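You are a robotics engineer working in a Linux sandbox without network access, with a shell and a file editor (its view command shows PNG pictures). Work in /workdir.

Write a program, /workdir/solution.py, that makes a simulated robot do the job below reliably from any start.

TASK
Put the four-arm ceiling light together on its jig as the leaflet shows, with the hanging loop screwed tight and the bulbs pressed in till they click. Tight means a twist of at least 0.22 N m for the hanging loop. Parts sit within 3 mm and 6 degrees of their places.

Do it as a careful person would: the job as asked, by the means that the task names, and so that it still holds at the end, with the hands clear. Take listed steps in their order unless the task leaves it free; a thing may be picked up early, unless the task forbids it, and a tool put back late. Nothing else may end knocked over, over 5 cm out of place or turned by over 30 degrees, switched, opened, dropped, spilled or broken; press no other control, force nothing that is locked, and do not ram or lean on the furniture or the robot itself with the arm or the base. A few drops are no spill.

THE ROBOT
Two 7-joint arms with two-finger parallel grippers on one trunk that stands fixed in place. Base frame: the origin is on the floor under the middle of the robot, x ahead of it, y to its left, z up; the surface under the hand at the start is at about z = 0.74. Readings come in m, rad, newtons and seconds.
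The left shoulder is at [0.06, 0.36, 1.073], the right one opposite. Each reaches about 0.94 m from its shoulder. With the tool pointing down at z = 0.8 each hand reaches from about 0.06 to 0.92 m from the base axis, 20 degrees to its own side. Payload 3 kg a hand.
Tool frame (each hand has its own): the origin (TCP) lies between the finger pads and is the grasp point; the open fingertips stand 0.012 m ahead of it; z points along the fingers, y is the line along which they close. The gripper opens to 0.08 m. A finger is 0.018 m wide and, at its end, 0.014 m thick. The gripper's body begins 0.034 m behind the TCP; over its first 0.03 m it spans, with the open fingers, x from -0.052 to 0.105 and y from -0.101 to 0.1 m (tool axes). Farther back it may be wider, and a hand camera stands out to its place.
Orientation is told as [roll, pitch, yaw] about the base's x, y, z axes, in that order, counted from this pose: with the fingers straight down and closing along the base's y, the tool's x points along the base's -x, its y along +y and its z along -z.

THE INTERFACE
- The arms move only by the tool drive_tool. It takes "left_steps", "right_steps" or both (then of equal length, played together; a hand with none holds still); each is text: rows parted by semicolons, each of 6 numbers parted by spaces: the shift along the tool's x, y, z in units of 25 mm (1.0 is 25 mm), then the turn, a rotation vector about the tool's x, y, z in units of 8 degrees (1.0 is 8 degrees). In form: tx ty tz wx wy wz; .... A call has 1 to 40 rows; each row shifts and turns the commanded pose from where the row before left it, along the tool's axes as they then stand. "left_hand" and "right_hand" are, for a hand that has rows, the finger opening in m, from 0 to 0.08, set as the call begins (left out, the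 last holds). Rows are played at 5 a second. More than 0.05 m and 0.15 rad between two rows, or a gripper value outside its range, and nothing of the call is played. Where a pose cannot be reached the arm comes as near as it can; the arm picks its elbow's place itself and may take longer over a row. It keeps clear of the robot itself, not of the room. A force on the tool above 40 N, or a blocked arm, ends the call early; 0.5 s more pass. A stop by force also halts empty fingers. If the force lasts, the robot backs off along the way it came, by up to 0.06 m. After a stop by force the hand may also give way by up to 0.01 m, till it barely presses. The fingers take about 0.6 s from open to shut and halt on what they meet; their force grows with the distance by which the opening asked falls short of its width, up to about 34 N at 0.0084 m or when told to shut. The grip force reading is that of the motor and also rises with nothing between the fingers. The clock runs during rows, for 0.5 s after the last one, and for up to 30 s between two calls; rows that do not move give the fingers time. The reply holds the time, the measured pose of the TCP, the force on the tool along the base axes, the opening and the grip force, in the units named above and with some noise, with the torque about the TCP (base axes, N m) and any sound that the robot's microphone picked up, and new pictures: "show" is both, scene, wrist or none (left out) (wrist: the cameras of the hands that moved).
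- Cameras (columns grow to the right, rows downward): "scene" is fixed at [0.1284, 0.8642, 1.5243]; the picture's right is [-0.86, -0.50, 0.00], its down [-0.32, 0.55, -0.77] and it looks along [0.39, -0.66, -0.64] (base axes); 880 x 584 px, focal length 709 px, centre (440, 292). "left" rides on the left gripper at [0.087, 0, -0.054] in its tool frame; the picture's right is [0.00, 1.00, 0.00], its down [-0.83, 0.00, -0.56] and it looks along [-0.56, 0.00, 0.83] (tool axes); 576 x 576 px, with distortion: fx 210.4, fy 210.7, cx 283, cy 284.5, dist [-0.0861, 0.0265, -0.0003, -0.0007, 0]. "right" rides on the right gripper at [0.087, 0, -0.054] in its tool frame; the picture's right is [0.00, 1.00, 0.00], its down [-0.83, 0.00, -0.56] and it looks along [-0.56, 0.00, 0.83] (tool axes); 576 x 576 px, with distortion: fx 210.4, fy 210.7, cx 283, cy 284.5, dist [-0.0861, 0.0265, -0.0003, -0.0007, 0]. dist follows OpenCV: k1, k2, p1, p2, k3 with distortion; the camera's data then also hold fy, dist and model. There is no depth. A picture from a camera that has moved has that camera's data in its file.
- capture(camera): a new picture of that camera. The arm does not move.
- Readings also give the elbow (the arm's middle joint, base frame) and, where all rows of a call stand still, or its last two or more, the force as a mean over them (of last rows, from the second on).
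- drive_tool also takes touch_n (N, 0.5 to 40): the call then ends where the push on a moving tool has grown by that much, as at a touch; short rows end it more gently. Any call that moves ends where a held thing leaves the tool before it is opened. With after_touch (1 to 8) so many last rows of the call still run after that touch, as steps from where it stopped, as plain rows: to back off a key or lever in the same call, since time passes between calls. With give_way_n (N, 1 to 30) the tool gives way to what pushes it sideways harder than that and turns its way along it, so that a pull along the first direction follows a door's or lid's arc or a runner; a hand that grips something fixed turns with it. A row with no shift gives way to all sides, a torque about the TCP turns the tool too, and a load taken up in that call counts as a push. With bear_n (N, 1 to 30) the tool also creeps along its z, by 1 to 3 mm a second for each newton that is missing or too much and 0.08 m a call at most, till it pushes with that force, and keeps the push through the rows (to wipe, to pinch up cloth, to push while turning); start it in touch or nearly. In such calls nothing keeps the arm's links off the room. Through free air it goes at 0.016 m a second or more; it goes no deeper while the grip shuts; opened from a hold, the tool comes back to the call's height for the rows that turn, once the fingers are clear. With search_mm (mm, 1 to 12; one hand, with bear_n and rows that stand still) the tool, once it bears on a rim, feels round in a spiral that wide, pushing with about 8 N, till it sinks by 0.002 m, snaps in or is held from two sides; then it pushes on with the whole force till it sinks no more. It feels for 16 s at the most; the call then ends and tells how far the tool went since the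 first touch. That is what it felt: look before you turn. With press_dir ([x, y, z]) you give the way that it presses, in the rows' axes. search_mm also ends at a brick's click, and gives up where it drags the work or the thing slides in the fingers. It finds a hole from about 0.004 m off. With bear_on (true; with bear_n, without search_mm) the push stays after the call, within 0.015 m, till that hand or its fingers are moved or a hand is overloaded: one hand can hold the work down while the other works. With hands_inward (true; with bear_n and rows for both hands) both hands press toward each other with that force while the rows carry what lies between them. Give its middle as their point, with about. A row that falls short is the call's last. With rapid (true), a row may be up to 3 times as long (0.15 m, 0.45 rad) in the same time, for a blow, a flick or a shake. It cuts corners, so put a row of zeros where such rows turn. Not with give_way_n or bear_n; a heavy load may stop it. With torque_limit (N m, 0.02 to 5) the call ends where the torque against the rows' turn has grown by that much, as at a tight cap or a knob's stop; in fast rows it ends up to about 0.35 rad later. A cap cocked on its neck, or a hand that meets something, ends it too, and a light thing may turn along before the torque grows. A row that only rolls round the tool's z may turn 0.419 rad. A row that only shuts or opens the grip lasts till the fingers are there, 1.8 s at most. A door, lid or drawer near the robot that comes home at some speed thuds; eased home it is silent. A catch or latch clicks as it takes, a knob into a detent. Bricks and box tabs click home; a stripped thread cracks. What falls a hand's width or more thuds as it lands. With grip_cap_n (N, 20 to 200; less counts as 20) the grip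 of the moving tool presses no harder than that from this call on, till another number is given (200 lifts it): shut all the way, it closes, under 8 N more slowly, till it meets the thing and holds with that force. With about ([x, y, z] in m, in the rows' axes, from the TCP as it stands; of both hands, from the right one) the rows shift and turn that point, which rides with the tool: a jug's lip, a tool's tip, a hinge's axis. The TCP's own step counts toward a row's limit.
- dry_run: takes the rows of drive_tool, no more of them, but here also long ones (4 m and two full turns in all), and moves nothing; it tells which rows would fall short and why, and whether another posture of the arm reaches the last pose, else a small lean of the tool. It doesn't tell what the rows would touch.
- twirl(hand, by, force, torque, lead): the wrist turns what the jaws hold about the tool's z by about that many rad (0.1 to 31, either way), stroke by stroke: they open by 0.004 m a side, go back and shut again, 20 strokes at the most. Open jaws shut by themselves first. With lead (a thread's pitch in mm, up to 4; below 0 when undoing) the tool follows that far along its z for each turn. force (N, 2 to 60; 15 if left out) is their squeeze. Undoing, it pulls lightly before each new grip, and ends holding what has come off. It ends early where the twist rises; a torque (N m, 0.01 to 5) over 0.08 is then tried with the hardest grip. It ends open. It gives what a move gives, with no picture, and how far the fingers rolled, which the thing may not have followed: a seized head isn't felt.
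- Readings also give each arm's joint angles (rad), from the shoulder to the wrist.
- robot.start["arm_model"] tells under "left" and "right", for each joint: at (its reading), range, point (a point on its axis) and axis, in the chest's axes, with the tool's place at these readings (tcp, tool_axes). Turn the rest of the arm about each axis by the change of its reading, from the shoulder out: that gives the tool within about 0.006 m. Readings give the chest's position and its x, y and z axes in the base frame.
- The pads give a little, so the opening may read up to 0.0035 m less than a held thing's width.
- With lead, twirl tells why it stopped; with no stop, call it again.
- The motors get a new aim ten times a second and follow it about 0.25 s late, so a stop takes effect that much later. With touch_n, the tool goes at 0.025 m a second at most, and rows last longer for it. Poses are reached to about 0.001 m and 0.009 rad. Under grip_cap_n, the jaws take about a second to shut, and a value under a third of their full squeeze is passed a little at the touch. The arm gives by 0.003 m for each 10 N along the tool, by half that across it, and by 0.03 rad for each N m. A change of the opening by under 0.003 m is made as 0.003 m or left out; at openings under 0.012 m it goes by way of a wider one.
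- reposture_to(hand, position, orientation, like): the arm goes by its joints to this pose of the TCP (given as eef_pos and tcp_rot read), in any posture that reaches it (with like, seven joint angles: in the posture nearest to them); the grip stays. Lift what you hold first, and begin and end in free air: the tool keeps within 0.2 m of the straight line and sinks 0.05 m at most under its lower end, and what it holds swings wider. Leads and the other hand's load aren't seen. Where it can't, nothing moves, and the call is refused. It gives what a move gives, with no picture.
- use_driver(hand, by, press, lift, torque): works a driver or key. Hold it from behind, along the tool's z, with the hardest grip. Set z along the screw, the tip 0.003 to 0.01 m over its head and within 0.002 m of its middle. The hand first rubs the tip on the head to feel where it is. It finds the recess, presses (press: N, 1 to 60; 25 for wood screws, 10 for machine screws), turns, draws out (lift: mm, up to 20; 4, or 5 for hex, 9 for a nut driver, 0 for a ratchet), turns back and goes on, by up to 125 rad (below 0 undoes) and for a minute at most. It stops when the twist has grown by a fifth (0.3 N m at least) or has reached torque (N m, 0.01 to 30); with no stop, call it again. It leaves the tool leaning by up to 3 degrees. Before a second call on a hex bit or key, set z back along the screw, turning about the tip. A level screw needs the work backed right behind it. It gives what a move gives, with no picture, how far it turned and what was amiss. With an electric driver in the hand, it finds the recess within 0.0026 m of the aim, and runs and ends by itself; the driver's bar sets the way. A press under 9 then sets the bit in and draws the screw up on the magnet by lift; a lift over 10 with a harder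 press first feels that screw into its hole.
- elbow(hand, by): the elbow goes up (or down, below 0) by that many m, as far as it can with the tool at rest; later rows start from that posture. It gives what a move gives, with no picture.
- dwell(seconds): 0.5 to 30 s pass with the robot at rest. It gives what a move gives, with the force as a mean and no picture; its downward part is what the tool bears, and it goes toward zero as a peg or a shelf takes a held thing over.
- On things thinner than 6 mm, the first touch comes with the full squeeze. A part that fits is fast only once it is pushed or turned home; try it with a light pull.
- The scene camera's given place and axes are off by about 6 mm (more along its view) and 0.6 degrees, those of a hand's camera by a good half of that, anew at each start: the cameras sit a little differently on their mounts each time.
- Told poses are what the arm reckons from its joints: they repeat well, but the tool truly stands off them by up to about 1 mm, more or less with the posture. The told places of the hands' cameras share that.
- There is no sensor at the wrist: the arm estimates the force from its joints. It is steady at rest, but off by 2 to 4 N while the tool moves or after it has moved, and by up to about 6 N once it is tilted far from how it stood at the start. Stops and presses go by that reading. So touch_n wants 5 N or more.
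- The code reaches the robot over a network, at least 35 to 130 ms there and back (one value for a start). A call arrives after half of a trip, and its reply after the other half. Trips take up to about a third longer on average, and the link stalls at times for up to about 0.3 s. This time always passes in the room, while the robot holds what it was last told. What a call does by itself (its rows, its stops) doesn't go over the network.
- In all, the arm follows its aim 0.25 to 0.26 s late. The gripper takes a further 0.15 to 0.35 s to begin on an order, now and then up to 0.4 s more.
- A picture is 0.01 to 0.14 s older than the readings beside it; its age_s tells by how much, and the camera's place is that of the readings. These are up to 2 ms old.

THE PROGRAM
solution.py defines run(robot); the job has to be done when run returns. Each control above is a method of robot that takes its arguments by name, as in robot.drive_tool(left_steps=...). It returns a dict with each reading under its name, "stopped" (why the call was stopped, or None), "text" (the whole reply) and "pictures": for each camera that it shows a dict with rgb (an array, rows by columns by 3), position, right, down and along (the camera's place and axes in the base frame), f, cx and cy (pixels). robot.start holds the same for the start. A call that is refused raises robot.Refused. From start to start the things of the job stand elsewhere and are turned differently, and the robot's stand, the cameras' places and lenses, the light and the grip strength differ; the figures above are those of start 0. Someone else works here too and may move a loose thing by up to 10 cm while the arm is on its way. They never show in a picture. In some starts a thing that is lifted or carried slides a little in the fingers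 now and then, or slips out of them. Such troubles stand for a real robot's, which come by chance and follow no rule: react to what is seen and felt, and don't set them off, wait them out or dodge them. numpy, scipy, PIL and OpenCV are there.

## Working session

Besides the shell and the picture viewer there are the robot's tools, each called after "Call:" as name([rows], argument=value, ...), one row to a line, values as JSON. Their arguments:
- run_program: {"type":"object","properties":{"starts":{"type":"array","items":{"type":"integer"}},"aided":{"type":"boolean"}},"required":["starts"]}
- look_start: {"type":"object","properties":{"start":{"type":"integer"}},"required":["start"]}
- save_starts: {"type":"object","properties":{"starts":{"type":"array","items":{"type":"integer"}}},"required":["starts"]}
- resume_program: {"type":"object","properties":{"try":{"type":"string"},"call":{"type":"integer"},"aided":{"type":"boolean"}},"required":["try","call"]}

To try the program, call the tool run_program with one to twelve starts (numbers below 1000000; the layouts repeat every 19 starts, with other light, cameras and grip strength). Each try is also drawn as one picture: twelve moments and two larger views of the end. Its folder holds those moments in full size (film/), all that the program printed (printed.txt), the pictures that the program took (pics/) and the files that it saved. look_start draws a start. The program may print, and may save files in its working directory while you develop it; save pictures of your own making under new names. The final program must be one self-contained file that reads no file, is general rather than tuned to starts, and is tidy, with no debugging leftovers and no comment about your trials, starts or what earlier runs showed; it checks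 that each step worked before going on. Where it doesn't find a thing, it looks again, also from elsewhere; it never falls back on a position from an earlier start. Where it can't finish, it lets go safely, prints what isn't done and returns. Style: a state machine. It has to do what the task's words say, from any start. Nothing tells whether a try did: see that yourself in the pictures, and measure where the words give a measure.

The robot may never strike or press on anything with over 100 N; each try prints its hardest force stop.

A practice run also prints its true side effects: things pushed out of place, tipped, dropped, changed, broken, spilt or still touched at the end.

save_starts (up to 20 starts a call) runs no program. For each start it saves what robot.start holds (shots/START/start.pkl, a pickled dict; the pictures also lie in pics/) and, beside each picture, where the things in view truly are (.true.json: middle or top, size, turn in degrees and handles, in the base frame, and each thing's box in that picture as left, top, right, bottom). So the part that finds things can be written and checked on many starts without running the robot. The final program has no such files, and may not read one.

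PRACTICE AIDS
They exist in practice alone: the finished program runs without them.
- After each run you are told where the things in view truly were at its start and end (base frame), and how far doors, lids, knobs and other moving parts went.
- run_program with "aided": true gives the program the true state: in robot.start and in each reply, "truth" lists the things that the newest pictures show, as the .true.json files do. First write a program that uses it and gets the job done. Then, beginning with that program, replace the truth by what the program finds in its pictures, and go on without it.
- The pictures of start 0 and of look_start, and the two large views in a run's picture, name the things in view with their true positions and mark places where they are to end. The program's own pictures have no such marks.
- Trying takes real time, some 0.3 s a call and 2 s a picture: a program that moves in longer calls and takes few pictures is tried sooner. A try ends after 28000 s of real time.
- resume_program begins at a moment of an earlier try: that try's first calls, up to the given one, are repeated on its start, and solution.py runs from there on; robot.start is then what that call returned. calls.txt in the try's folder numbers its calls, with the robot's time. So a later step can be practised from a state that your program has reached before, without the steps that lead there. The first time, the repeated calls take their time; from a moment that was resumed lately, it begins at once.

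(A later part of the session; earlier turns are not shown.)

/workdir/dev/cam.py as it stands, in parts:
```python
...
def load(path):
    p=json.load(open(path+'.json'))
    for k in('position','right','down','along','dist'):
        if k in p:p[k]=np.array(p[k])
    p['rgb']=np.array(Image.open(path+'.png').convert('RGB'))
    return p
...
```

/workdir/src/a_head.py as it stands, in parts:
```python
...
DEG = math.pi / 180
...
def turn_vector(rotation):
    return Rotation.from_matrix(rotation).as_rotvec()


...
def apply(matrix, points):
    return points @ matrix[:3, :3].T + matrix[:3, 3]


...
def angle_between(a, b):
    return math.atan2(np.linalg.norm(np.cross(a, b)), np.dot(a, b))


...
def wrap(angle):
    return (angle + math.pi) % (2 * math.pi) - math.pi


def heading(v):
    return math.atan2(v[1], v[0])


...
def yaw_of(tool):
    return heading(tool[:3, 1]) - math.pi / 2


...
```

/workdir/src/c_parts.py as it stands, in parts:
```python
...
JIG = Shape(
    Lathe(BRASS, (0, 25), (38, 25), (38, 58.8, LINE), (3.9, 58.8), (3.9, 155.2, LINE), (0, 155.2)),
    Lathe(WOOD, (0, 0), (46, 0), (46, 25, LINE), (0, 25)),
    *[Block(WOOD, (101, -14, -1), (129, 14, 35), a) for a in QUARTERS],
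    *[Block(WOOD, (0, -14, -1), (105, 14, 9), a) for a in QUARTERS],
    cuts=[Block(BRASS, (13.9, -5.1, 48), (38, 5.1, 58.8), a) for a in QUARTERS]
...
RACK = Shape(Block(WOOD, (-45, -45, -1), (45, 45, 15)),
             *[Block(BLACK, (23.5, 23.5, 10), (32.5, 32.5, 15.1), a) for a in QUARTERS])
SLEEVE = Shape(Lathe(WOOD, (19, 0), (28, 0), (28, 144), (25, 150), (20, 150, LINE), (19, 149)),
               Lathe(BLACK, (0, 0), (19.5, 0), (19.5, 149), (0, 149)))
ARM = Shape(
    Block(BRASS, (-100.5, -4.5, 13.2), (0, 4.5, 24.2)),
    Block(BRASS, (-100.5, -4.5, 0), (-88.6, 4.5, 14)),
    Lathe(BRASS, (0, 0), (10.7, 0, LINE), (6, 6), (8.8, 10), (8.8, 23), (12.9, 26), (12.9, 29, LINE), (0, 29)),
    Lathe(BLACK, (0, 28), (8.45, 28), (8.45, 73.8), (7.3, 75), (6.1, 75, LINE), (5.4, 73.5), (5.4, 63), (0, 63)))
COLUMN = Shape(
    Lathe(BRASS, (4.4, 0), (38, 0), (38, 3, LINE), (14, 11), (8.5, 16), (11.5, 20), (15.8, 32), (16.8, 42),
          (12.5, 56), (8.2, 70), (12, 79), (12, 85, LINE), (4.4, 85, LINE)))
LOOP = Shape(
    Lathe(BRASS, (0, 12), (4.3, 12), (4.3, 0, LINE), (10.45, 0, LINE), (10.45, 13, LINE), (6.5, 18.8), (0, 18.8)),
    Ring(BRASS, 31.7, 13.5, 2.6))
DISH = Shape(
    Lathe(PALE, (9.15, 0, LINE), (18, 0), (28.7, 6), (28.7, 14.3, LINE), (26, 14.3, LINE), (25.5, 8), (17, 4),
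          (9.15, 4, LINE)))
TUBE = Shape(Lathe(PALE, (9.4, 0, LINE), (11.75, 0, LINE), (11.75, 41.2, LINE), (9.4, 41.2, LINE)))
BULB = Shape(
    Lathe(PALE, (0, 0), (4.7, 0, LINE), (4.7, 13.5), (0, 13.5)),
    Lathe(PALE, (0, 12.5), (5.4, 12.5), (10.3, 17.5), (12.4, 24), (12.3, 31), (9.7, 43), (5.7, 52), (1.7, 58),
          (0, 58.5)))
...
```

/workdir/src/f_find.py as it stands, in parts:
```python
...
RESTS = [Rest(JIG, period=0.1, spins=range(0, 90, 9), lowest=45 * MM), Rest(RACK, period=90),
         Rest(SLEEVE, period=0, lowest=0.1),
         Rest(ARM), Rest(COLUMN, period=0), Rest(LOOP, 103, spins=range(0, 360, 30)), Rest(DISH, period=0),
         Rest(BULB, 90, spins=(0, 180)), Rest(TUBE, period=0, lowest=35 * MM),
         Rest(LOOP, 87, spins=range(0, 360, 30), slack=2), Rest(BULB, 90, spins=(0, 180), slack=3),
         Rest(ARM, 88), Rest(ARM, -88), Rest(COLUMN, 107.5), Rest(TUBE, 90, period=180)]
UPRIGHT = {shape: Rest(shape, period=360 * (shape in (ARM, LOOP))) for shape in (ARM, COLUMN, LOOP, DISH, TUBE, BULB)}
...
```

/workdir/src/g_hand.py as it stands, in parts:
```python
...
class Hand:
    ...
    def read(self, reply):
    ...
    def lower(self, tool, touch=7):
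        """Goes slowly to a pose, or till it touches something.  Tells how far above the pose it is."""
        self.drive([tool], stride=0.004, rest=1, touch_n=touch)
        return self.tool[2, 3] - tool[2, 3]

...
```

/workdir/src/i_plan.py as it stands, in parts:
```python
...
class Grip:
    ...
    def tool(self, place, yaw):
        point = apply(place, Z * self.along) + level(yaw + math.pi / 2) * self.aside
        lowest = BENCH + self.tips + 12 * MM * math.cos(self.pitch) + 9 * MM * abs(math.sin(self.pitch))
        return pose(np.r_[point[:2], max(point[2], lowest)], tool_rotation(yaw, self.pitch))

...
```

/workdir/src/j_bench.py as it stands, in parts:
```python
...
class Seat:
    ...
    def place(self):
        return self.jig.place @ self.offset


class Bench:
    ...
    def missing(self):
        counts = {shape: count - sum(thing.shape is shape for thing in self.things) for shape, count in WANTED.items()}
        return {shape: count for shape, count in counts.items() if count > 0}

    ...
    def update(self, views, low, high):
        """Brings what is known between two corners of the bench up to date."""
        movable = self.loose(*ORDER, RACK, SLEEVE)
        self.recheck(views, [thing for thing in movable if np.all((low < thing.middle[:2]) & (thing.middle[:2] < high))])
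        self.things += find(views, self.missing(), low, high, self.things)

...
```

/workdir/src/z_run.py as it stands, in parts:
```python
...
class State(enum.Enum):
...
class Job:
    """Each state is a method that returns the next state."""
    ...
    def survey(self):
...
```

```bash
cd /workdir; cat src/z_run.py; cat dev/build.py; cat dev/env.py
```

```text
# ------------------------------------------------------- the state machine

class State(enum.Enum):
    SURVEY = "look over the whole bench"
    SEARCH = "look round one spot for what has moved or fallen"
    CHOOSE = "plan the next move"
    APPROACH = "go over a part and measure it"
    GRASP = "take it"
    CARRY = "bring it over its goal"
    SET_DOWN = "put it on the bench"
    INSERT = "line it up and lower it onto its seat"
    PRESS = "press a bulb till it clicks"
    RELEASE = "let go and see that it sits"
    SCREW = "run the loop down its thread"
    TIGHTEN = "tighten it"
    INSPECT = "look the finished light over"
    FINISH = "clear the hands and report"
    DONE = "done"


# Poses of the left hand (x, y, z, yaw, pitch) from which the bench is looked over, and those of a second look.
SURVEYS = [[(0.45, 0.52, 1.04, 0, 0), (0.58, 0.68, 1.06, 0, 0), (0.70, 0.50, 1.03, -80, 0), (0.70, 0.32, 1.03, -160, 0),
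            (0.66, 0.10, 1.03, 70, 0), (0.76, 0.32, 1.04, 0, -15), (0.50, 0.20, 0.98, 0, -30), (0.48, 0.14, 1.0, 0, 10)],
           [(0.42, 0.62, 1.0, -30, 0), (0.62, 0.56, 1.03, -130, 0), (0.74, 0.42, 1.04, -40, 0), (0.72, 0.16, 1.03, -90, 0),
            (0.56, 0.24, 1.0, -170, 0), (0.62, 0.02, 1.03, 0, 0), (0.50, 0.30, 1.0, 80, 0), (0.40, 0.30, 1.0, 0, 0)]]
BENCH_LOW, BENCH_HIGH = np.array([0.30, -0.82]), np.array([1.0, 0.68])
HOVER = 0.07        # the height from which a part is measured before it is taken
ENTRY = {ARM: 24 * MM, COLUMN: 96 * MM, LOOP: 11 * MM, DISH: 46 * MM, TUBE: 42 * MM, BULB: 10.5 * MM}   # over the seat
THREAD = 6.5 * MM   # how far over its seat the loop rests before it is screwed down
TIGHT = 0.42        # N m, with room for the error of the reading


def unseen_terrain():
    """What is kept clear of before the bench has been seen."""
    ahead = np.arange(MAP_LOW[0], MAP_HIGH[0] - CELL / 2, CELL)
    heights = np.interp(ahead, [0.58, 0.64, 0.82, 0.88], [0.16, 0.25, 0.25, 0.28])
    return Terrain(np.repeat(heights[:, None], round((MAP_HIGH[1] - MAP_LOW[1]) / CELL), 1), [])


class Job:
    """Each state is a method that returns the next state."""

    def __init__(self, robot):
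        self.hands = [Hand(robot, side) for side in SIDES]
        self.bench = None
        self.calibrated = set()
        self.move = None        # the move under way
        self.hold = None        # the pose of the held part in the tool frame
        self.held_width = 0.0
        self.spot = None        # where to search
        self.screwer = None
        self.tight = False
        self.unclicked = set()  # seats whose bulb was not heard to click
        self.counts = collections.Counter()

    def run(self):
        state = State.SURVEY
        while state is not State.DONE:
            self.counts[state] += 1
            state = getattr(self, state.name.lower())()

    # ---- moving

    def terrain(self):
        if self.bench is None:
            return unseen_terrain()
        return self.bench.terrain(*[self.move.thing] * (self.hold is not None))

    def follow_route(self, hand, end, opening=None):
        near = finger_points(round(max(opening or 0, hand.width), 3))
        laden = self.hold is not None and hand is self.move.hand
        if laden:
            near = np.vstack([near, apply(self.hold, self.move.thing.shape.points[::2])])
        path = route(hand.chain, hand.aim, end, self.terrain(), near)
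        return path is not None and hand.drive(path, stride=0.025 if laden else 0.04, opening=opening)

    def park(self, hand):
        if not hand.parked:
            self.follow_route(hand, hand.parking)
            hand.straighten()

    def travel(self, hand, end, opening=None):
        """Takes a hand to a pose by a safe route, while the other one waits aside."""
        for other in self.hands:
            if other is not hand:
                self.park(other)
        return self.follow_route(hand, end, opening)

    def views_from(self, hand, tools):
        return [hand.look() for tool in tools if self.travel(hand, tool, 0.08)]

    def still_holds(self):
        return self.move.hand.width > 0.5 * self.held_width

    def dropped(self):
        """Sets off the search for a part that has left the fingers."""
        hand, thing = self.move.hand, self.move.thing
        self.spot, self.hold = apply(hand.tool @ self.hold, thing.shape.middle), None
        print(f"The {NAMES[thing.shape]} slipped out of the fingers.")
        self.bench.forget(thing)
        hand.rise(0.04)
        return State.SEARCH

    def abandoned(self):
        """Gives up a way of taking a part, before it is lifted."""
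        self.move.thing.failures.append(self.move.tool)
        return State.CHOOSE

    def put_back(self):
        """Gives up a move with the part in the fingers: it returns to where it lay."""
        self.move.thing.failures.append(self.move.tool)
        self.move.goal, self.move.seat = self.move.thing.place, None
        return State.CARRY

    # ---- looking

    def survey(self):
        views = []
        for poses in SURVEYS:
            for hand in sorted(self.hands, key=lambda hand: hand.parked):
                own = self.views_from(hand, [hand.mirrored(*spot) for spot in poses])
                if hand not in self.calibrated and (mount := calibrate(own)) is not None:
                    hand.mount = mount
                    self.calibrated.add(hand)
                views += own
            for view in views:
                view.remount(next(hand.mount for hand in self.hands if hand.side == view.side))
            if self.bench is None:
                things = find(views, WANTED, BENCH_LOW, BENCH_HIGH)
                if not any(thing.shape is JIG for thing in things):
                    continue
                self.bench = Bench(things)
            else:
                self.bench.update(views, BENCH_LOW, BENCH_HIGH)
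            self.bench.clutter, self.bench.bare = map_clutter(views, self.bench.things)
            if len(self.calibrated) == 2 and not self.bench.missing_parts():
                break
        return State.CHOOSE if self.bench else State.FINISH

    def search(self):
        views = []
        for count, reach in ((3, 0.17), (6, 0.3)):
            hand, tools = viewpoints(self.hands, self.spot, self.terrain(), count)
            views += self.views_from(hand, [tool for tool in tools if all(np.abs(tool - v.tool).max() > 0.02 for v in views)])
            low, high = np.maximum(self.spot[:2] - reach, BENCH_LOW), np.minimum(self.spot[:2] + reach, BENCH_HIGH)
            self.bench.update(views, low, high)
            if not self.bench.missing_parts():
                return State.CHOOSE
        return State.SURVEY if self.counts[State.SURVEY] < 5 else State.CHOOSE

    def choose(self):
        seats = self.bench.open_seats()
        if not self.tight and (not seats or ORDER.index(seats[0].shape) > ORDER.index(LOOP)):
            return State.SCREW if self.counts[State.SCREW] < 4 else State.FINISH
        if not seats:
            return State.INSPECT
        if self.counts[State.CHOOSE] > 90:
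            return State.FINISH
        self.move = self.bench.clearing_move(self.hands) or self.bench.fitting_move(self.hands)
        if self.move.thing is None:
            self.counts["no move"] += 1
            return State.SURVEY if self.counts["no move"] < 2 else State.FINISH
        return State.APPROACH

    # ---- taking a part

    def approach(self):
        move = self.move
        hand, thing, planned = move.hand, move.thing, move.thing.place
        if not self.travel(hand, shifted(move.tool, Z * HOVER), move.grip.opening):
            self.park(hand)
            return self.abandoned()
        view = hand.look()
        near = [other for other in self.bench.loose() if other is not thing and apart(other.middle, thing.middle) < 0.1]
        support = self.bench.support(thing, [view], thing.rest.ways(planned, 3 * MM))
        if support is None or support < SHOWN or self.bench.recheck([view], near):
            self.spot = thing.middle
            thing.failures += [move.tool] * (support is None or support < SHOWN)
            return State.SEARCH
        axis = 0 if stands(planned) else 2
        swung = wrap(heading(thing.place[:3, axis]) - heading(planned[:3, axis]))
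        if apart(thing.middle, apply(planned, thing.shape.middle)) > 5 * MM or abs(swung) > 10 * DEG:
            return State.CHOOSE
        move.tool = move.grip.tool(thing.place, yaw_of(move.tool) + swung)
        return State.GRASP

    def grasp(self):
        move = self.move
        hand, grip = move.hand, move.grip
        hand.drive([shifted(move.tool, Z * (HOVER - 0.012))], stride=0.012)
        reached = hand.lower(move.tool) < 3 * MM
        if reached:
            hand.grip(0)
        exact = not (grip.aside or grip.skew)
        if not reached or hand.width < 1.5 * MM or exact and abs(hand.width - grip.width + MM) > 3 * MM:
            hand.grip(grip.opening)
            hand.rise(HOVER)
            return self.abandoned()
        self.hold, self.held_width = inverse(hand.tool) @ move.thing.place, hand.width
        if exact:
            self.hold[1, 3] -= apply(self.hold, Z * grip.along)[1]
        hand.rise(0.035 if move.thing.place[2, 3] < BENCH + 0.03 else 0.06, rest=1)
        return State.CARRY if self.still_holds() else self.dropped()

    def carry(self):
        move = self.move
        above = ENTRY[move.thing.shape] + 0.018 if move.seat else 0.03
        end = shifted(move.goal @ inverse(self.hold), Z * above)
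        arrived = self.travel(move.hand, end)
        if not arrived:
            move.hand.drive([], rest=2)
            arrived = self.still_holds() and self.travel(move.hand, end)
        if not self.still_holds():
            return self.dropped()
        if arrived:
            return State.INSERT if move.seat else State.SET_DOWN
        return self.put_back() if move.goal is not move.thing.place else State.FINISH

    def measure_hold(self, view):
        """Measures how the part sits in the fingers.  Tells whether the view shows it there."""
        shape = self.move.thing.shape
        for off in (1, 4):
            ways = shifts(X * off * MM, Y * 0.4 * MM, Z * off * MM) + turns(np.zeros(3), Y * off * 2.5 * DEG, X * 0.6 * DEG)
            ways += turns(self.hold[:3, 3], self.hold[:3, 2] * off * 1.5 * DEG) if shape in (ARM, LOOP) else []
            hold, support = measure(shape, self.hold, [view], ways, carried=True)
            if support > SHOWN:
                self.hold = hold
                return True
        return False

    def tool_for(self, goal):
        """The pose of the tool that puts the held part upright at a goal."""
        if self.move.thing.shape is ARM:
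            return goal @ inverse(self.hold)
        tool = self.move.hand.tool
        part = tool @ self.hold
        return shifted(turned_about(tool, turn_onto(part[:3, 2], Z), part[:3, 3]), goal[:3, 3] - part[:3, 3])

    # ---- putting it down

    def set_down(self):
        move = self.move
        hand, thing = move.hand, move.thing
        tool = move.goal @ inverse(self.hold)
        if stands(move.goal) and not move.grip.aside and self.measure_hold(hand.look()):
            tool = self.tool_for(move.goal)
            hand.drive([shifted(tool, Z * 0.025)], stride=0.012)
        hand.lower(shifted(tool, -Z * 4 * MM), touch=5)
        if not self.still_holds():
            return self.dropped()
        place = hand.tool @ self.hold
        hand.grip(min(hand.width + 16 * MM, 0.08))
        self.hold = None
        hand.rise(HOVER)
        thing.rest, thing.place = resting(thing.shape, place)
        thing.failures = thing.failures if move.goal is thing.place else []
        thing.set_aside += 1
        support = self.bench.support(thing, [hand.look()], thing.rest.ways(thing.place, 5 * MM))
        self.spot = thing.middle
        return State.CHOOSE if support is not None and support > SHOWN else State.SEARCH

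    def measure_seat(self, seat, views, others):
        """Where the views show a seat to be, by the jig or the part under it; or None."""
        base = seat.under.part if seat.under else self.bench.jig
        nominal = seat.under.place if seat.under else base.place
        ways = shifts(X * MM, Y * MM, Z * 0.3 * MM) + turns(self.bench.jig.middle, Z * 0.4 * DEG)
        others = others + around([thing for thing in self.bench.things if thing not in (base, seat.part, self.move.thing)],
                                 seat.place[:3, 3])
        place, support = measure(base.shape, nominal, views, ways, others)
        return place @ inverse(nominal) @ seat.place if support > SHOWN else None

    def line_up(self):
        """Brings the held part just over its entry.  Returns the pose of the tool with the part on its seat."""
        move = self.move
        hand, shape, tool = move.hand, move.thing.shape, None
        for above in (7 * MM, 4 * MM, 4 * MM):
            view = hand.look()
            if not self.still_holds() or not self.measure_hold(view):
                return None
            goal = self.measure_seat(move.seat, [view], [(shape, view.tool @ self.hold)])
            move.goal = move.goal if goal is None else pose(goal[:3, 3], (goal if shape is ARM else move.goal)[:3, :3])
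            before, tool = tool, self.tool_for(move.goal)
            over = shifted(tool, Z * (ENTRY[shape] + above))
            if apart(over[:3, 3], hand.tool[:3, 3]) > 2 * MM or over[2, 3] > hand.tool[2, 3]:
                hand.drive([pose(np.r_[over[:2, 3], max(over[2, 3], hand.aim[2, 3])], over[:3, :3])], stride=0.006)
            hand.lower(over)
            if before is not None and np.linalg.norm((tool - before)[:3, 3]) < 1.5 * MM:
                break
        return tool

    def insert(self):
        move = self.move
        hand, shape = move.hand, move.thing.shape
        seated = (THREAD if shape is LOOP else 0) + 2.5 * MM
        for _ in range(3):
            tool = self.line_up()
            if tool is None:
                break
            bottom = shifted(tool, -Z * 4 * MM)
            gap = hand.lower(bottom) - 4 * MM
            if gap > max(ENTRY[shape] - 5 * MM, seated) and self.still_holds():
                hand.drive([], rest=2, bear_n=8, search_mm=4, press_dir=(-Z @ hand.tool[:3, :3]).tolist())
                hand.aim = hand.tool
                bottom = pose(np.r_[hand.tool[:2, 3], bottom[2, 3]], bottom[:3, :3])
            if gap > seated and self.still_holds():
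                gap = hand.lower(bottom, touch=10) - 4 * MM
            if not self.still_holds():
                return State.RELEASE
            if gap < max(ENTRY[shape] - 10 * MM, seated):
                return State.PRESS if shape is BULB else State.RELEASE
            hand.rise(ENTRY[shape] + 0.012 - gap)
        return self.put_back() if self.still_holds() else self.dropped()

    def push_for_click(self, hand, travel):
        """Pushes down in short steps till a click is heard or the force is all that a bulb needs."""
        hand.heard_click = False
        for _ in range(round(travel / (2 * MM))):
            hand.drive([shifted(hand.aim, -Z * 2 * MM)], stride=0.002, rest=2)
            if hand.heard_click or hand.stopped or hand.force[2] > 35:
                break
        hand.drive([hand.tool], stride=0.004)
        return hand.heard_click

    def press(self):
        self.unclicked.discard(self.move.seat)
        if not self.push_for_click(self.move.hand, 0.022):
            self.unclicked.add(self.move.seat)
        return State.RELEASE

    def release(self):
        move = self.move
        hand, thing, seat = move.hand, move.thing, move.seat
        place, self.hold = hand.tool @ self.hold, None
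        hand.grip(move.grip.opening)
        hand.rise(0.045)
        view = hand.look()
        goal = self.measure_seat(seat, [view], [(thing.shape, seat.place)])
        goal = shifted(move.goal if goal is None else goal, Z * THREAD * (thing.shape is LOOP))
        thing.place = goal if thing.shape is ARM else pose(goal[:3, 3], turn(Z * heading(place[:3, 0])))
        thing.rest, seat.part = UPRIGHT[thing.shape], thing
        ways = shifts(X * 0.6 * MM, Y * 0.6 * MM, Z * 2 * MM) + turns(goal[:3, 3], X * DEG, Y * DEG)
        ways += turns(goal[:3, 3], Z * (8 if thing.shape is LOOP else 0.5) * DEG)
        support = self.bench.support(thing, [view], ways)
        if support is not None and support > SHOWN and np.linalg.norm((thing.place - goal)[:3, 3]) < 3 * MM:
            return State.CHOOSE
        print(f"The {NAMES[thing.shape]} does not sit on its seat.")
        self.spot = thing.middle
        self.bench.forget(thing)
        return State.SEARCH

    # ---- the hanging loop

    def screw(self):
        loop = next(seat.part for seat in self.bench.seats if seat.shape is LOOP)
        ring = np.r_[self.bench.jig.place[:2, 3], loop.place[2, 3] + 31.7 * MM + 13 * MM]
        hand, last = plan_screwing(self.hands, ring, self.bench.terrain(loop))
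        self.screwer = hand

        def over_ring():
            ahead = (heading(loop.place[:3, 0]) - last) % math.pi
            return ahead, pose(np.r_[loop.place[:2, 3], ring[2]], tool_rotation(last + ahead))

        if not self.travel(hand, shifted(over_ring()[1], Z * 0.05), 0.046):
            return State.CHOOSE
        ways = shifts(X * MM, Y * MM, Z * MM) + turns(loop.place[:3, 3], Z * 8 * DEG)
        self.bench.support(loop, [hand.look()], ways)
        ahead, tool = over_ring()
        hand.spin(wrap(yaw_of(hand.aim) - last - math.pi / 2) + math.pi / 2 - ahead, 0.3)
        hand.drive([shifted(tool, Z * 0.03)], stride=0.012)
        hand.lower(tool)
        for stroke in range(22):
            hand.grip(0)
            if not 2.5 * MM < hand.width < 8 * MM:
                break
            if not self.stroke(hand, ahead):
                return State.TIGHTEN
            hand.grip(0.046)
            hand.spin(-math.pi, 0.4)
            ahead, sunk = math.pi, min(0.5 * MM * (stroke + 1), THREAD)
            hand.drive([pose(tool[:3, 3] - Z * sunk, tool_rotation(last + math.pi))], stride=0.004)
        hand.grip(0.046)
        hand.rise(0.05)
        return State.CHOOSE

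    def stroke(self, hand, angle):
        """Turns the loop on by an angle.  Tells whether it still runs freely."""
        for _ in range(4):
            before, idle = hand.angles[6], hand.torque[2]
            if hand.spin(angle, 0.2, torque_limit=0.28):
                return True
            hand.drive([], rest=2)
            if abs(hand.torque[2] - idle) > 0.17:
                break
            angle -= abs(hand.angles[6] - before)
        return False

    def tighten(self):
        hand = self.screwer
        seat = next(seat for seat in self.bench.seats if seat.shape is LOOP)
        loop, twist = seat.part, 0.0
        for _ in range(16):
            hand.drive([], rest=3)
            twist = hand.torque[2]
            if abs(twist) > TIGHT + 0.1 or hand.width > 9 * MM:
                break
            hand.spin(0.04, 0.02)
        loop.place = pose(np.r_[loop.place[:2, 3], seat.place[2, 3]], turn(Z * yaw_of(hand.tool)))
        hand.drive([], rest=4, opening=0.046)
        twist -= hand.torque[2]
        hand.rise(0.045)
        ways = shifts(X * 0.5 * MM, Y * 0.5 * MM, Z * 3 * MM) + turns(loop.place[:3, 3], Z * 8 * DEG)
        self.bench.support(loop, [hand.look()], ways)
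        self.tight = abs(twist) > 0.32 and loop.place[2, 3] - seat.place[2, 3] < 2.5 * MM
        return State.CHOOSE

    # ---- the end

    def inspect(self):
        return State.FINISH

    def finish(self):
        if self.hold is not None:
            self.move.hand.grip(self.move.grip.opening)
            self.hold = None
        for hand in self.hands:
            self.park(hand)
        if self.bench is None:
            print("Not done: the jig was not found, so nothing was put together.")
            return State.DONE
        undone = [f"{count} x {NAMES[shape]} not fitted"
                  for shape, count in collections.Counter(seat.shape for seat in self.bench.open_seats()).items()]
        undone += ["the hanging loop is not tight"] * (not self.tight)
        undone += [f"{len(self.unclicked)} x bulb not heard to click"] * bool(self.unclicked)
        print("Not done: " + "; ".join(undone) + "." if undone else "The light is put together.")
        return State.DONE


def run(robot):
    Job(robot).run()
import glob,sys
parts=sorted(glob.glob('/workdir/src/[a-y]_*.py'))
s=''.join(open(f).read() for f in parts)
if len(sys.argv)>1:
    for f in sys.argv[1:]:s+='\n\n'+open(f).read()
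else: s+=open('/workdir/src/z_run.py').read()
open('/workdir/solution.py','w').write(s)
print(len(s.splitlines()),'lines')
import glob,pickle,time,sys,os,json
for _f in sorted(glob.glob('/workdir/src/[a-y]_*.py')): exec(compile(open(_f).read(),_f,'exec'))
from PIL import Image,ImageDraw
np.set_printoptions(precision=2,suppress=True,linewidth=200)
def tool_of(r,side):
    a=r[side+'_tcp_rot'];return pose(r[side+'_eef_pos'],tool_rotation(a[2],a[1],a[0]))
def survey(n,cal=True):
    st,o=pickle.load(open(glob.glob(f'/workdir/runs/00[567]_start{n}/survey.pkl')[0],'rb'))
    cf=f'/workdir/dev/cal{n}.pkl';C=pickle.load(open(cf,'rb')) if cal and os.path.exists(cf) else {}
    vs={s:[View(r['pictures'][s],tool_of(r,s),r[s+'_width'],C[s] if C else np.eye(4)) for r in o if r['side']==s] for s in SIDES}
    T={}
    for r in [st]+o:
        for t in r['truth']:T[(t['name'],tuple(np.round(t['centre'],2)))]=t
    return st,vs,list(T.values())
def truth_pose(t):
    c=np.array(t['centre']);y=t['yaw']*DEG;k=t['name'].split()[1]
    if k=='arm':return k,pose(np.r_[(c+level(y)*0.04375)[:2],BENCH],turn(Z*y))
    if k=='bulb':
        R=turn(Z*(y-math.pi/2))@turn(Y*t['tilt']*DEG);return k,pose(c-R[:,2]*.028,R)
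    return k,pose(np.r_[c[:2],BENCH])
def sheet(ims,out='/workdir/dev/a.png',W=1750):
    x=y=h=0;pos=[];ims=[Image.fromarray(i) if isinstance(i,np.ndarray) else i for i in ims]
    for i in ims:
        if x+i.width>W:x=0;y+=h;h=0
        pos.append((x,y));x+=i.width+4;h=max(h,i.height+4)
    im=Image.new('RGB',(W,y+h))
    for i,p in zip(ims,pos):im.paste(i,p)
    im.save(out)
def overlay(items,v,size=430,pad=8,flip=True,focus=None):
    """items: (shape, world pose)"""
    uvs=[]
    for S,T in items:
        p,t=S.outline(apply(inverse(T),v.eye),max(1.0*MM,np.linalg.norm(T[:3,3]-v.eye)/150));uv=v.project(apply(T,p));uvs.append(uv[v.shows(uv)])
    uv=uvs[0] if focus is None else v.project(np.array(focus))
    if len(uv)==0:return Image.new('RGB',(20,20))
    lo=np.clip(uv.min(0)-pad,0,575);hi=np.clip(uv.max(0)+pad,0,575);z=size/max(max(hi-lo),1)
    M=np.array([[z,0,-lo[0]*z],[0,z,-lo[1]*z]]);im=cv2.warpAffine(v.rgb,M,tuple(np.maximum((hi-lo)*z,2).astype(int)),flags=cv2.INTER_CUBIC)
    for k,uv in enumerate(uvs):
        for u in (uv-lo)*z:cv2.circle(im,tuple(np.round(u).astype(int)),1,[(0,255,255),(255,0,255),(0,255,0)][k%3],-1)
    im=Image.fromarray(im)
    return im.rotate(180) if flip else im
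SH={'arm':ARM,'column':COLUMN,'dish':DISH,'tube':TUBE,'bulb':BULB,'loop':LOOP}
def saved(run):
    S=pickle.load(open(glob.glob(f'/workdir/runs/{run}*/saved.pkl')[0],'rb'))
    def f(v):return [f(x) for x in v] if isinstance(v,list) else View(*v['view']) if isinstance(v,dict) and 'view' in v else v
    return {k:f(v) for k,v in S.items()}
```

View /workdir/start0/pics/000_scene.png

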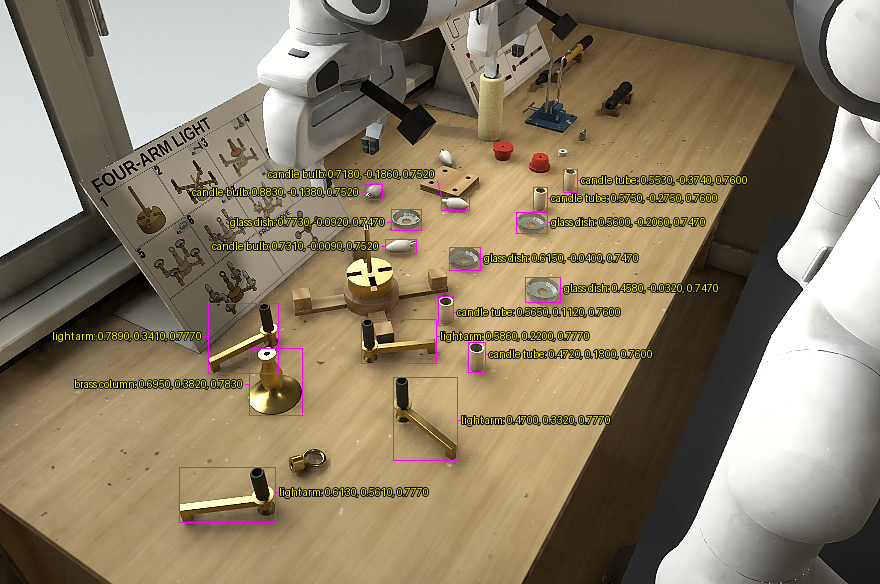

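```bash
cd /workdir; cat dev/xlib.py | head -80; ls runs | tail -30; ls runs/023_start0; python - <<'E'
import pickle,glob
st,o=pickle.load(open(glob.glob('/workdir/runs/00[567]_start1/survey.pkl')[0],'rb'))
for t in st['truth']:print(t)
print(o[0]['text'][:1500])
print(o[0].keys())
E
```

```text
import pickle,os,time
np.set_printoptions(precision=2,suppress=True,linewidth=200)
def at(x,y,z,yaw=0,pitch=0):return pose([x,y,z],tool_rotation(yaw*DEG,pitch*DEG))
def say(h,tag=''):
    extra=[l for l in h.reply['text'].split('\n') if not l.startswith(('stops so','left_','right_','time','chest','left joints','right joints'))]
    print(tag,'t',h.reply['time'],h.tool[:3,3]*1e3,np.degrees(h.reply[h.side+'_tcp_rot']).round(1),'F',h.force,'T',h.torque,'w',round(h.width*1e3,1),h.reply[h.side+'_gripper_force'],'err',(h.tool-h.aim)[:3,3]*1e3,np.degrees(turn_vector(h.tool[:3,:3]@h.aim[:3,:3].T)),[e.replace('; the commanded pose now lies on the row\'s line, as far along as the tool got','').replace('the force on the tool changed by as much as was asked','TOUCH') for e in extra] or '')
SAVED={}
def raw(v):
    if isinstance(v,list):return [raw(x) for x in v]
    if not isinstance(v,View):return v
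    R=v.told[:3,:3]
    return dict(view=(dict(rgb=v.rgb,position=v.told[:3,3],right=R[:,0],down=R[:,1],along=R[:,2],f=v.focal[0],fy=v.focal[1],cx=v.centre[0],cy=v.centre[1],dist=v.lens),v.tool,v.opening,inverse(v.told)@v.frame))
def keep(name,v):
    SAVED[name]=raw(v);pickle.dump(SAVED,open('saved.pkl','wb'));return v
def setup(robot,state=None):
    if 'arm_model' not in robot.start:robot.start['arm_model']=pickle.load(open('/workdir/shots/0/start.pkl','rb'))['arm_model']
    L,R=Hand(robot,'left'),Hand(robot,'right')
    L.mount=pose(np.array([2.28,.74,.38])*MM,turn(np.array([-.47,-.1,3.07])*MM));R.mount=pose(np.array([-3.35,-1.77,-7.14])*MM,turn(np.array([-7.58,-.86,-3.28])*MM))
    if state:
        S=pickle.load(open('/workdir/runs/'+state+'/saved.pkl','rb'));SAVED.update({k:v for k,v in S.items() if isinstance(v,np.ndarray)})
    return L,R
def up(h,mm,**k):return h.drive([shifted(h.aim,Z*mm*MM)],**k)
def armpose(x,y,yaw):return pose(np.r_[np.array([x,y])+level(yaw*DEG)[:2]*.04375,BENCH],turn(Z*yaw*DEG))
def pick(h,shape,P,grasp,opening,tag,deg=0,back=.07):
    """grasp: tool pose in the part's frame"""
    T=P@grasp;glide(h,shifted(h.tool,Z*max(0,.98-h.tool[2,3])));glide(h,pose(np.r_[T[:2,3],.98],T[:3,:3]),opening=opening)
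    h.drive([shifted(T,Z*back)]);v=keep(tag+'_pre',h.look());P=keep(tag+'_P',seek(shape,P,[v],2,deg));T=P@grasp
    h.drive([shifted(T,Z*.008)],stride=.015);h.drive([T],stride=.003,rest=1)
    h.drive([],rest=1,opening=0);G=inverse(h.tool)@P
    up(h,40,stride=.015);print(h.stopped);v=keep(tag+'_held',h.look());say(h,'held');assert h.width>.004;return keep(tag+'_G',inhand(shape,G,[v],deg))
def glide(h,T,**k):
    y0=h.reply[h.side+'_tcp_rot'][2];y1=math.atan2(-T[0,1],T[1,1])
    q=h.chain.solve([T])[0][0];want=h.chain.mirror*((q[6]-q[0])-(h.angles[6]-h.angles[0]-h.angles[2]));dy=want+wrap(y1-y0-want)
    p0=h.reply[h.side+'_tcp_rot'][1];p1=math.asin(T[2,0])
    n=max(1,int(abs(dy)/1.0)+1)
    path=[pose(h.tool[:3,3]+(T[:3,3]-h.tool[:3,3])*s,tool_rotation(y0+dy*s,p0+(p1-p0)*s)) for s in np.arange(1,n)/n]+[T]
    return h.drive(path,**k)
def seek(shape,P,views,mm=2.5,deg=0,z=0,others=()):
    c=apply(P,shape.middle)
    ways=shifts(X*mm*MM,Y*mm*MM)+(shifts(Z*z*MM) if z else [])+(turns(c,Z*deg*DEG) if deg else [])
    Q,s=measure(shape,P,views,ways,others);print('  seek',Q[:3,3]*1e3,'yaw',round(heading(Q[:3,0])/DEG,2),'moved',(Q-P)[:3,3]*1e3,'sup',round(s,2));return Q
def inhand(shape,G,views,spin=0,others=()):
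    ways=shifts(X*1.5*MM,Y*.6*MM,Z*1.5*MM)+turns(np.zeros(3),Y*3*DEG,X*.7*DEG)+(turns(G[:3,3],G[:3,2]*spin*DEG) if spin else [])
    Q,s=measure(shape,G,views,ways,others,True);print('  inhand',Q[:3,3]*1e3,'moved',(Q-G)[:3,3]*1e3,np.degrees(turn_vector(Q[:3,:3]@G[:3,:3].T)),'sup',round(s,2));return Q
def lying(shape,x,y,hd,tilt):
    R=turn(Z*hd*DEG)@turn(Y*tilt*DEG)@turn(Z*math.pi/2);P=pose([0,0,0],R);p=apply(P,shape.points);c=apply(P,shape.middle)
    return pose([x-c[0],y-c[1],BENCH-p[:,2].min()],R)
def spun(goal,G,yaw):
    T=goal@inverse(G);return turned_about(T,Z*wrap(yaw*DEG-math.atan2(-T[0,1],T[1,1])),goal[:3,3])
006_start4
006_start5
006_start6
006_start7
006_start8
006_start9
007_start12
007_start13
007_start14
007_start15
007_start16
007_start17
007_start18
007_start19
008_start0
009_start0
010_start0
011_start0
012_start0
013_start0
014_start0
015_start0
016_start0
017_start0
018_start0
019_start0
020_start0
021_start0
022_start0
023_start0
calls.txt
film
film.png
pics
printed.txt
saved.pkl
solution.py
{'name': 'light arm', 'centre': [0.659, 0.405, 0.777], 'size': [0.114, 0.026, 0.075], 'yaw': -70.0, 'tilt': 0, 'foot_top_z': [0.74, 0.815]}
{'name': 'glass dish', 'centre': [0.874, -0.3, 0.747], 'size': [0.058, 0.058, 0.014], 'yaw': 152.0, 'tilt': 0, 'foot_top_z': [0.74, 0.754]}
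{'name': 'candle tube', 'centre': [0.525, -0.041, 0.76], 'size': [0.024, 0.024, 0.041], 'yaw': -148.0, 'tilt': 0, 'foot_top_z': [0.74, 0.781]}
{'name': 'light arm', 'centre': [0.493, 0.126, 0.777], 'size': [0.114, 0.026, 0.075], 'yaw': 60.0, 'tilt': 0, 'foot_top_z': [0.74, 0.815]}
{'name': 'glass dish', 'centre': [0.61, 0.012, 0.747], 'size': [0.058, 0.058, 0.014], 'yaw': -150.0, 'tilt': 0, 'foot_top_z': [0.74, 0.754]}
{'name': 'candle tube', 'centre': [0.634, -0.076, 0.76], 'size': [0.024, 0.024, 0.041], 'yaw': 45.0, 'tilt': 0, 'foot_top_z': [0.74, 0.781]}
{'name': 'light arm', 'centre': [0.808, 0.076, 0.777], 'size': [0.114, 0.026, 0.075], 'yaw': 87.0, 'tilt': 0, 'foot_top_z': [0.74, 0.815]}
{'name': 'glass dish', 'centre': [0.694, -0.074, 0.747], 'size': [0.058, 0.058, 0.014], 'yaw': -88.0, 'tilt': 0, 'foot_top_z': [0.74, 0.754]}
{'name': 'candle tube', 'centre': [0.821, -0.46, 0.76], 'size': [0.024, 0.024, 0.041], 'yaw': 125.0, 'tilt': 0, 'foot_top_z': [0.74, 0.781]}
{'name': 'light arm', 'centre': [0.63, 0.135, 0.777], 'size': [0.114, 0.026, 0.075], 'yaw': 137.0, 'tilt': 0, 'foot_top_z': [0.74, 0.815]}
{'name': 'glass dish', 'centre': [0.48, -0.314, 0.747], 'size': [0.058, 0.058, 0.014], 'yaw': -100.0, 'tilt': 0, 'foot_top_z': [0.74, 0.754]}
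{'name': 'candle tube', 'centre': [0.525, -0.158, 0.76], 'size': [0.024, 0.024, 0.041], 'yaw': -66.0, 'tilt': 0, 'foot_top_z': [0.74, 0.781]}
{'name': 'brass column', 'centre': [0.892, 0.288, 0.783], 'size': [0.076, 0.076, 0.085], 'yaw': 174.0, 'tilt': 0, 'foot_top_z': [0.74, 0.825]}
{'name': 'candle bulb', 'centre': [0.567, -0.421, 0.752], 'size': [0.025, 0.025, 0.056], 'yaw': -165.0, 'tilt': 94, 'foot_top_z': [0.735, 0.769]}
{'name': 'candle bulb', 'centre': [0.665, -0.179, 0.752], 'size': [0.025, 0.025, 0.056], 'yaw': 72.0, 'tilt': 94, 'foot_top_z': [0.735, 0.769]}
{'name': 'candle bulb', 'centre': [0.57, -0.233, 0.752], 'size': [0.025, 0.025, 0.056], 'yaw': -58.0, 'tilt': 94, 'foot_top_z': [0.735, 0.769]}
time: 5.4
left_eef_pos: [0.4494, 0.5207, 1.0404]
left_tcp_rot: [0.0, 0.0, 0.0]
left_wrist_force: [1.6, -1.1, -2.1]
left_mean force: [0.98, -0.74, -2.4]
left_torque: [0.15, 0.22, 0.0]
left_width: 0.0799
left_gripper_force: 0.1
left_joint angles: [-0.126, -0.358, -0.257, 2.522, -0.108, 0.97, -0.305]
left_elbow: [0.0219, 0.3761, 1.3969]
right_eef_pos: [0.3489, -0.5, 1.1195]
right_tcp_rot: [0.003, 0.0, 0.0]
right_wrist_force: [-1.8, 1.3, -0.5]
right_mean force: [-1.64, 0.84, -0.3]
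right_torque: [-0.08, -0.34, 0.0]
right_width: 0.0799
right_gripper_force: 0.0
right_joint angles: [-0.143, -0.787, -0.253, 2.62, -0.182, 1.297, -0.274]
right_elbow: [-0.1081, -0.356, 1.353]
left joints allow a turn about the tool's z of: [4.014, -2.618]
chest position: [-0.0001, -0.0001, 1.0731]
chest axes: [[1.0, 0.0, 0.0], [0.0, 1.0, 0.0], [0.0, 0.0, 1.0]]
dict_keys(['stopped', 'text', 'time', 'left_eef_pos', 'left_tcp_rot', 'left_wrist_force', 'left_mean force', 'left_torque', 'left_width', 'left_gripper_force', 'left_joint angles', 'left_elbow', 'right_eef_pos', 'right_tcp_rot', 'right_wrist_force', 'right_mean force', 'right_torque', 'right_width', 'right_gripper_force', 'right_joint angles', 'right_elbow', "left joints allow a turn about the tool's z of", 'chest position', 'chest axes', 'truth', 'pictures', 'side'])
```

```bash
cd /workdir; head -20 runs/023_start0/calls.txt | cut -c1-200; ls runs/023_start0/pics | head; cat runs/023_start0/pics/$(ls runs/023_start0/pics | grep json | head -1) | head -c 900
cat > dev/hooks.py <<'E'
# ---- dev hooks: logging and checkpoints (not part of the final program)
import pickle,os,time,io,traceback,resource
np.set_printoptions(precision=1,suppress=True,linewidth=220)
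DEV=dict(call=0,t=0.0,truth=[],job=None,f=None,t0=time.time(),looks={})
SHAPES=dict(JIG=JIG,RACK=RACK,SLEEVE=SLEEVE,ARM=ARM,COLUMN=COLUMN,LOOP=LOOP,DISH=DISH,TUBE=TUBE,BULB=BULB)
SN={v:k for k,v in SHAPES.items()}
def log(*a):
    if DEV['f'] is None:DEV['f']=open('log.txt','a')
    print(f"[{DEV['call']:4d} {DEV['t']:6.0f}]",*a,file=DEV['f'],flush=True)
def statics():
    S={('shape',k):v for k,v in SHAPES.items()}
    S.update({('rest',i):r for i,r in enumerate(RESTS)});S.update({('up',SN[k]):r for k,r in UPRIGHT.items()})
    S.update({('state',s.name):s for s in State})
    return S
def dump(obj,robot):
    ids={id(v):k for k,v in statics().items()};ids[id(robot)]=('robot',0)
    class P(pickle.Pickler):
        def persistent_id(s,o):
            if isinstance(o,type) and globals().get(o.__name__) is o:return ('class',o.__name__)
            if isinstance(o,dict) and 'pictures' in o:return ('reply',0)
            return ids.get(id(o))
    b=io.BytesIO();P(b,2).dump(obj);return __import__('zlib').compress(b.getvalue(),1)
def load(data,robot):
    S=statics();S['robot',0]=robot;S['reply',0]=robot.start if robot else {}
    class U(pickle.Unpickler):
        def persistent_load(s,k):return globals()[k[1]] if k[0]=='class' else S[tuple(k)]
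    return U(io.BytesIO(__import__('zlib').decompress(data))).load()
class Spy:
    def __init__(s,robot):s._r=robot;s.start=robot.start;s.Refused=robot.Refused
    def __getattr__(s,name):
        def call(**k):
            try:r=getattr(s._r,name)(**k)
            except s.Refused as e:
                log('REFUSED',name,e);raise
            DEV['call']+=1;DEV['t']=r['time']
            if r.get('pictures'):DEV['truth']=r.get('truth',[])
            extra=[l for l in r['text'].split('\n') if l and not l.startswith(('stops so','left_','right_','time','chest','left joints','right joints','picture'))]
            side=k.get('hand') or ('left' if 'left_steps' in k else 'right')
            opts={a:(np.round(b,4).tolist() if not isinstance(b,str) else b) for a,b in k.items() if not a.endswith('_steps')}
            n=len(k.get(side+'_steps','').split(';'))
            with open('moves.txt','a') as f:
                print(f"[{DEV['call']:4d} {DEV['t']:6.1f}]",name[:5],side[0],n,opts,'->',np.array(r[side+'_eef_pos'])*1e3,np.degrees(r[side+'_tcp_rot']),'F',np.array(r.get(side+'_mean force',r[side+'_wrist_force'])),'T',r[side+'_torque'],'w',round(r[side+'_width']*1e3,1),'q',r[side+'_joint angles'],extra or '',file=f)
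            if extra and not any('as much as was asked' in e for e in extra):log('   !',[e[:150] for e in extra])
            return r
        return call
def true_centre(shape,place):
    return apply(place,{ARM:np.array([-.04375,0,.0375]),BULB:Z*.028,COLUMN:Z*.0425,DISH:Z*.007,TUBE:Z*.0205}.get(shape,shape.middle))
def vs_truth(shape,place):
    key={ARM:'arm',BULB:'bulb',COLUMN:'column',DISH:'dish',TUBE:'tube',LOOP:'loop'}.get(shape)
    c=true_centre(shape,place);T=[t for t in DEV['truth'] if key and key in t['name']]
    if not T:return ''
    t=min(T,key=lambda t:np.linalg.norm(t['centre']-c))
    s=f"ERR {(c-t['centre'])*1e3} tilt {math.degrees(angle_between(place[:3,2],Z)):.1f}/{t['tilt']}"
    if shape is ARM:s+=f" dyaw {math.degrees(wrap(heading(place[:3,0])-t['yaw']*DEG)):.1f}"
    return s
def wrapm(cls,name,after):
    f=getattr(cls,name)
    def g(s,*a,**k):
        r=f(s,*a,**k);after(s,r,*a,**k);return r
    setattr(cls,name,g)
def _look(h,v):
    R=v.told[:3,:3]
    with open('looks.pkl','ab') as f:
        pickle.dump(dict(call=DEV['call'],side=h.side,pic=dict(position=v.told[:3,3],right=R[:,0],down=R[:,1],along=R[:,2],f=v.focal[0],fy=v.focal[1],cx=v.centre[0],cy=v.centre[1],dist=v.lens),tool=v.tool,opening=v.opening,mount=h.mount,truth=DEV['truth']),f)
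wrapm(Hand,'look',_look)
wrapm(Bench,'support',lambda b,r,t,*a,**k:log('    support',SN[t.shape],t.middle*1e3,None if r is None else round(r,2),vs_truth(t.shape,t.place)))
_measure=measure
def measure(shape,place,views,ways,*a,**k):
    r=_measure(shape,place,views,ways,*a,**k);DEV['last']=(r[1],(r[0]-place)[:3,3]*1e3,np.degrees(turn_vector(r[0][:3,:3]@place[:3,:3].T)))
    return r
def last():return 'sup %.2f moved %s %s'%DEV['last']
wrapm(Job,'measure_hold',lambda j,r,v,*a:log('    hold',r,last(),vs_truth(j.move.thing.shape,v.tool@j.hold)))
wrapm(Job,'measure_seat',lambda j,r,seat,*a:log('    seat',last(),None if r is None else r[:3,3]*1e3))
wrapm(Hand,'lower',lambda h,r,tool,*a,**k:log('    lower gap %.1f'%(r*1e3),'xy',(h.tool-tool)[:2,3]*1e3,'F',h.force,'stop' if h.stopped else ''))
wrapm(Hand,'grip',lambda h,r,o:o==0 and log('    grip w %.1f'%(h.width*1e3)))
wrapm(Job,'follow_route',lambda j,r,h,end,*a,**k:r or log('    ROUTE FAILED',h.side,end[:3,3]*1e3,h.stopped))
def describe(m):
    if m.thing is None:return 'no move'
    g=m.grip
    return f"{m.hand.side} {SN[m.thing.shape]} {m.thing.middle*1e3} cost {m.cost:.1f} along {g.along*1e3:.0f} aside {g.aside*1e3:.0f} skew {g.skew/DEG:.0f} pitch {g.pitch/DEG:.0f} open {g.opening*1e3:.0f} yaw {yaw_of(m.tool)/DEG:.0f} -> {'SEAT' if m.seat else 'ASIDE'} {m.goal[:3,3]*1e3}"
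def dev_step(job,state,robot):
    os.makedirs('ck',exist_ok=True)
    if DEV['call']!=DEV.get('ckcall'):
        DEV['ckcall']=DEV['call'];open(f"ck/{DEV['call']}_{DEV['t']:.1f}.ck",'wb').write(dump((job,state,DEV['call']),robot))
    c=time.process_time();log(state.name)
    return c
def _wrap_state(name):
    f=getattr(Job,name)
    def g(job):
        c=dev_step(job,State[name.upper()],DEV['robot'])
        try:r=f(job)
        except Exception:
            log(traceback.format_exc());raise
        if name=='choose' and r is State.APPROACH:log('  MOVE',describe(job.move),'cpu %.1f'%(time.process_time()-c))
        if name in('survey','search') and job.bench:log('  missing',{SN[k]:v for k,v in job.bench.missing().items()},'cal',len(job.calibrated),'cpu %.1f'%(time.process_time()-c))
        if name in('survey',) and job.bench:
            for t in job.bench.things:log('     ',SN[t.shape],t.middle*1e3,'%.2f'%t.score,'tilt %.0f'%math.degrees(angle_between(t.place[:3,2],Z)))
        return r
    setattr(Job,name,g)
for _s in State:
    if _s is not State.DONE:_wrap_state(_s.name.lower())
_print=print
def print(*a,**k):
    if 'file' not in k:log('PRINT',*a)
    _print(*a,**k)
def run(robot):
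    robot=DEV['robot']=Spy(robot);DEV['t']=robot.start['time']
    if robot.start['time']>0:
        import glob
        folder=open('/workdir/dev/resume.txt').read().split()[0]
        f,=glob.glob(f"/workdir/runs/{folder}*/ck/*_{robot.start['time']:.1f}.ck")
        job,state,DEV['call']=load(open(f,'rb').read(),robot)
        robot.start['arm_model']=pickle.load(open('/workdir/shots/0/start.pkl','rb'))['arm_model']
        for k,v in Job(robot).__dict__.items():job.__dict__.setdefault(k,v)
        job.run(state)
    else:Job(robot).run()
    log('END real %.0f cpu %.0f mem %d'%(time.time()-DEV['t0'],time.process_time(),resource.getrusage(0).ru_maxrss/1024))
E
python - <<'E'
s=open('/workdir/src/z_run.py').read()
s=s.replace('''    def run(self):
        state = State.SURVEY
''','''    def run(self, state=State.SURVEY):
''').replace('''def run(robot):
    Job(robot).run()''','''def run(robot):
    cv2.setNumThreads(1)
    Job(robot).run()''')
open('/workdir/src/z_run.py','w').write(s)
s=open('/workdir/dev/hooks.py').read()
s=s.replace("    robot=DEV['robot']=Spy(robot)","    cv2.setNumThreads(1);robot=DEV['robot']=Spy(robot)")
open('/workdir/dev/hooks.py','w').write(s)
E
cat > dev/dev.sh <<'E'
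cd /workdir; python dev/build.py src/z_run.py dev/hooks.py && python -c "import solution"
E
sh dev/dev.sh; env | grep -i -E "thread|omp|blas"; python -c "import numpy;numpy.show_config()" | grep -i -E "name|thread" | head
```

```text
1 1.6 s drive_tool
2 5.0 s drive_tool
3 7.0 s drive_tool
4 8.0 s drive_tool
5 14.0 s drive_tool
6 15.0 s drive_tool
7 21.3 s drive_tool
8 22.2 s drive_tool
000_left.json
000_left.png
000_right.json
000_right.png
000_scene.json
000_scene.png
005_right.json
005_right.png
008_right.json
008_right.png
{"position": [0.494, 0.3105, 1.1812], "right": [0.0007, 1.0, -0.001], "down": [0.8267, -0.0001, 0.5627], "along": [0.5627, -0.0012, -0.8267], "f": 210.4, "cx": 283.0, "cy": 284.5, "fy": 210.7, "dist": [-0.0861, 0.0265, -0.0003, -0.0007, 0], "model": "radial", "age_s": 0.04}2104 lines
      "name": "gcc",
      "name": "cython",
      "name": "gcc",
      "name": "scipy-openblas",
      "openblas configuration": "OpenBLAS 0.3.30  USE64BITINT DYNAMIC_ARCH NO_AFFINITY Haswell MAX_THREADS=64",
      "name": "scipy-openblas",
      "openblas configuration": "OpenBLAS 0.3.30  USE64BITINT DYNAMIC_ARCH NO_AFFINITY Haswell MAX_THREADS=64",
numpy/__config__.py:155: UserWarning: Install `pyyaml` for better output
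  warnings.warn("Install `pyyaml` for better output", stacklevel=1)
```

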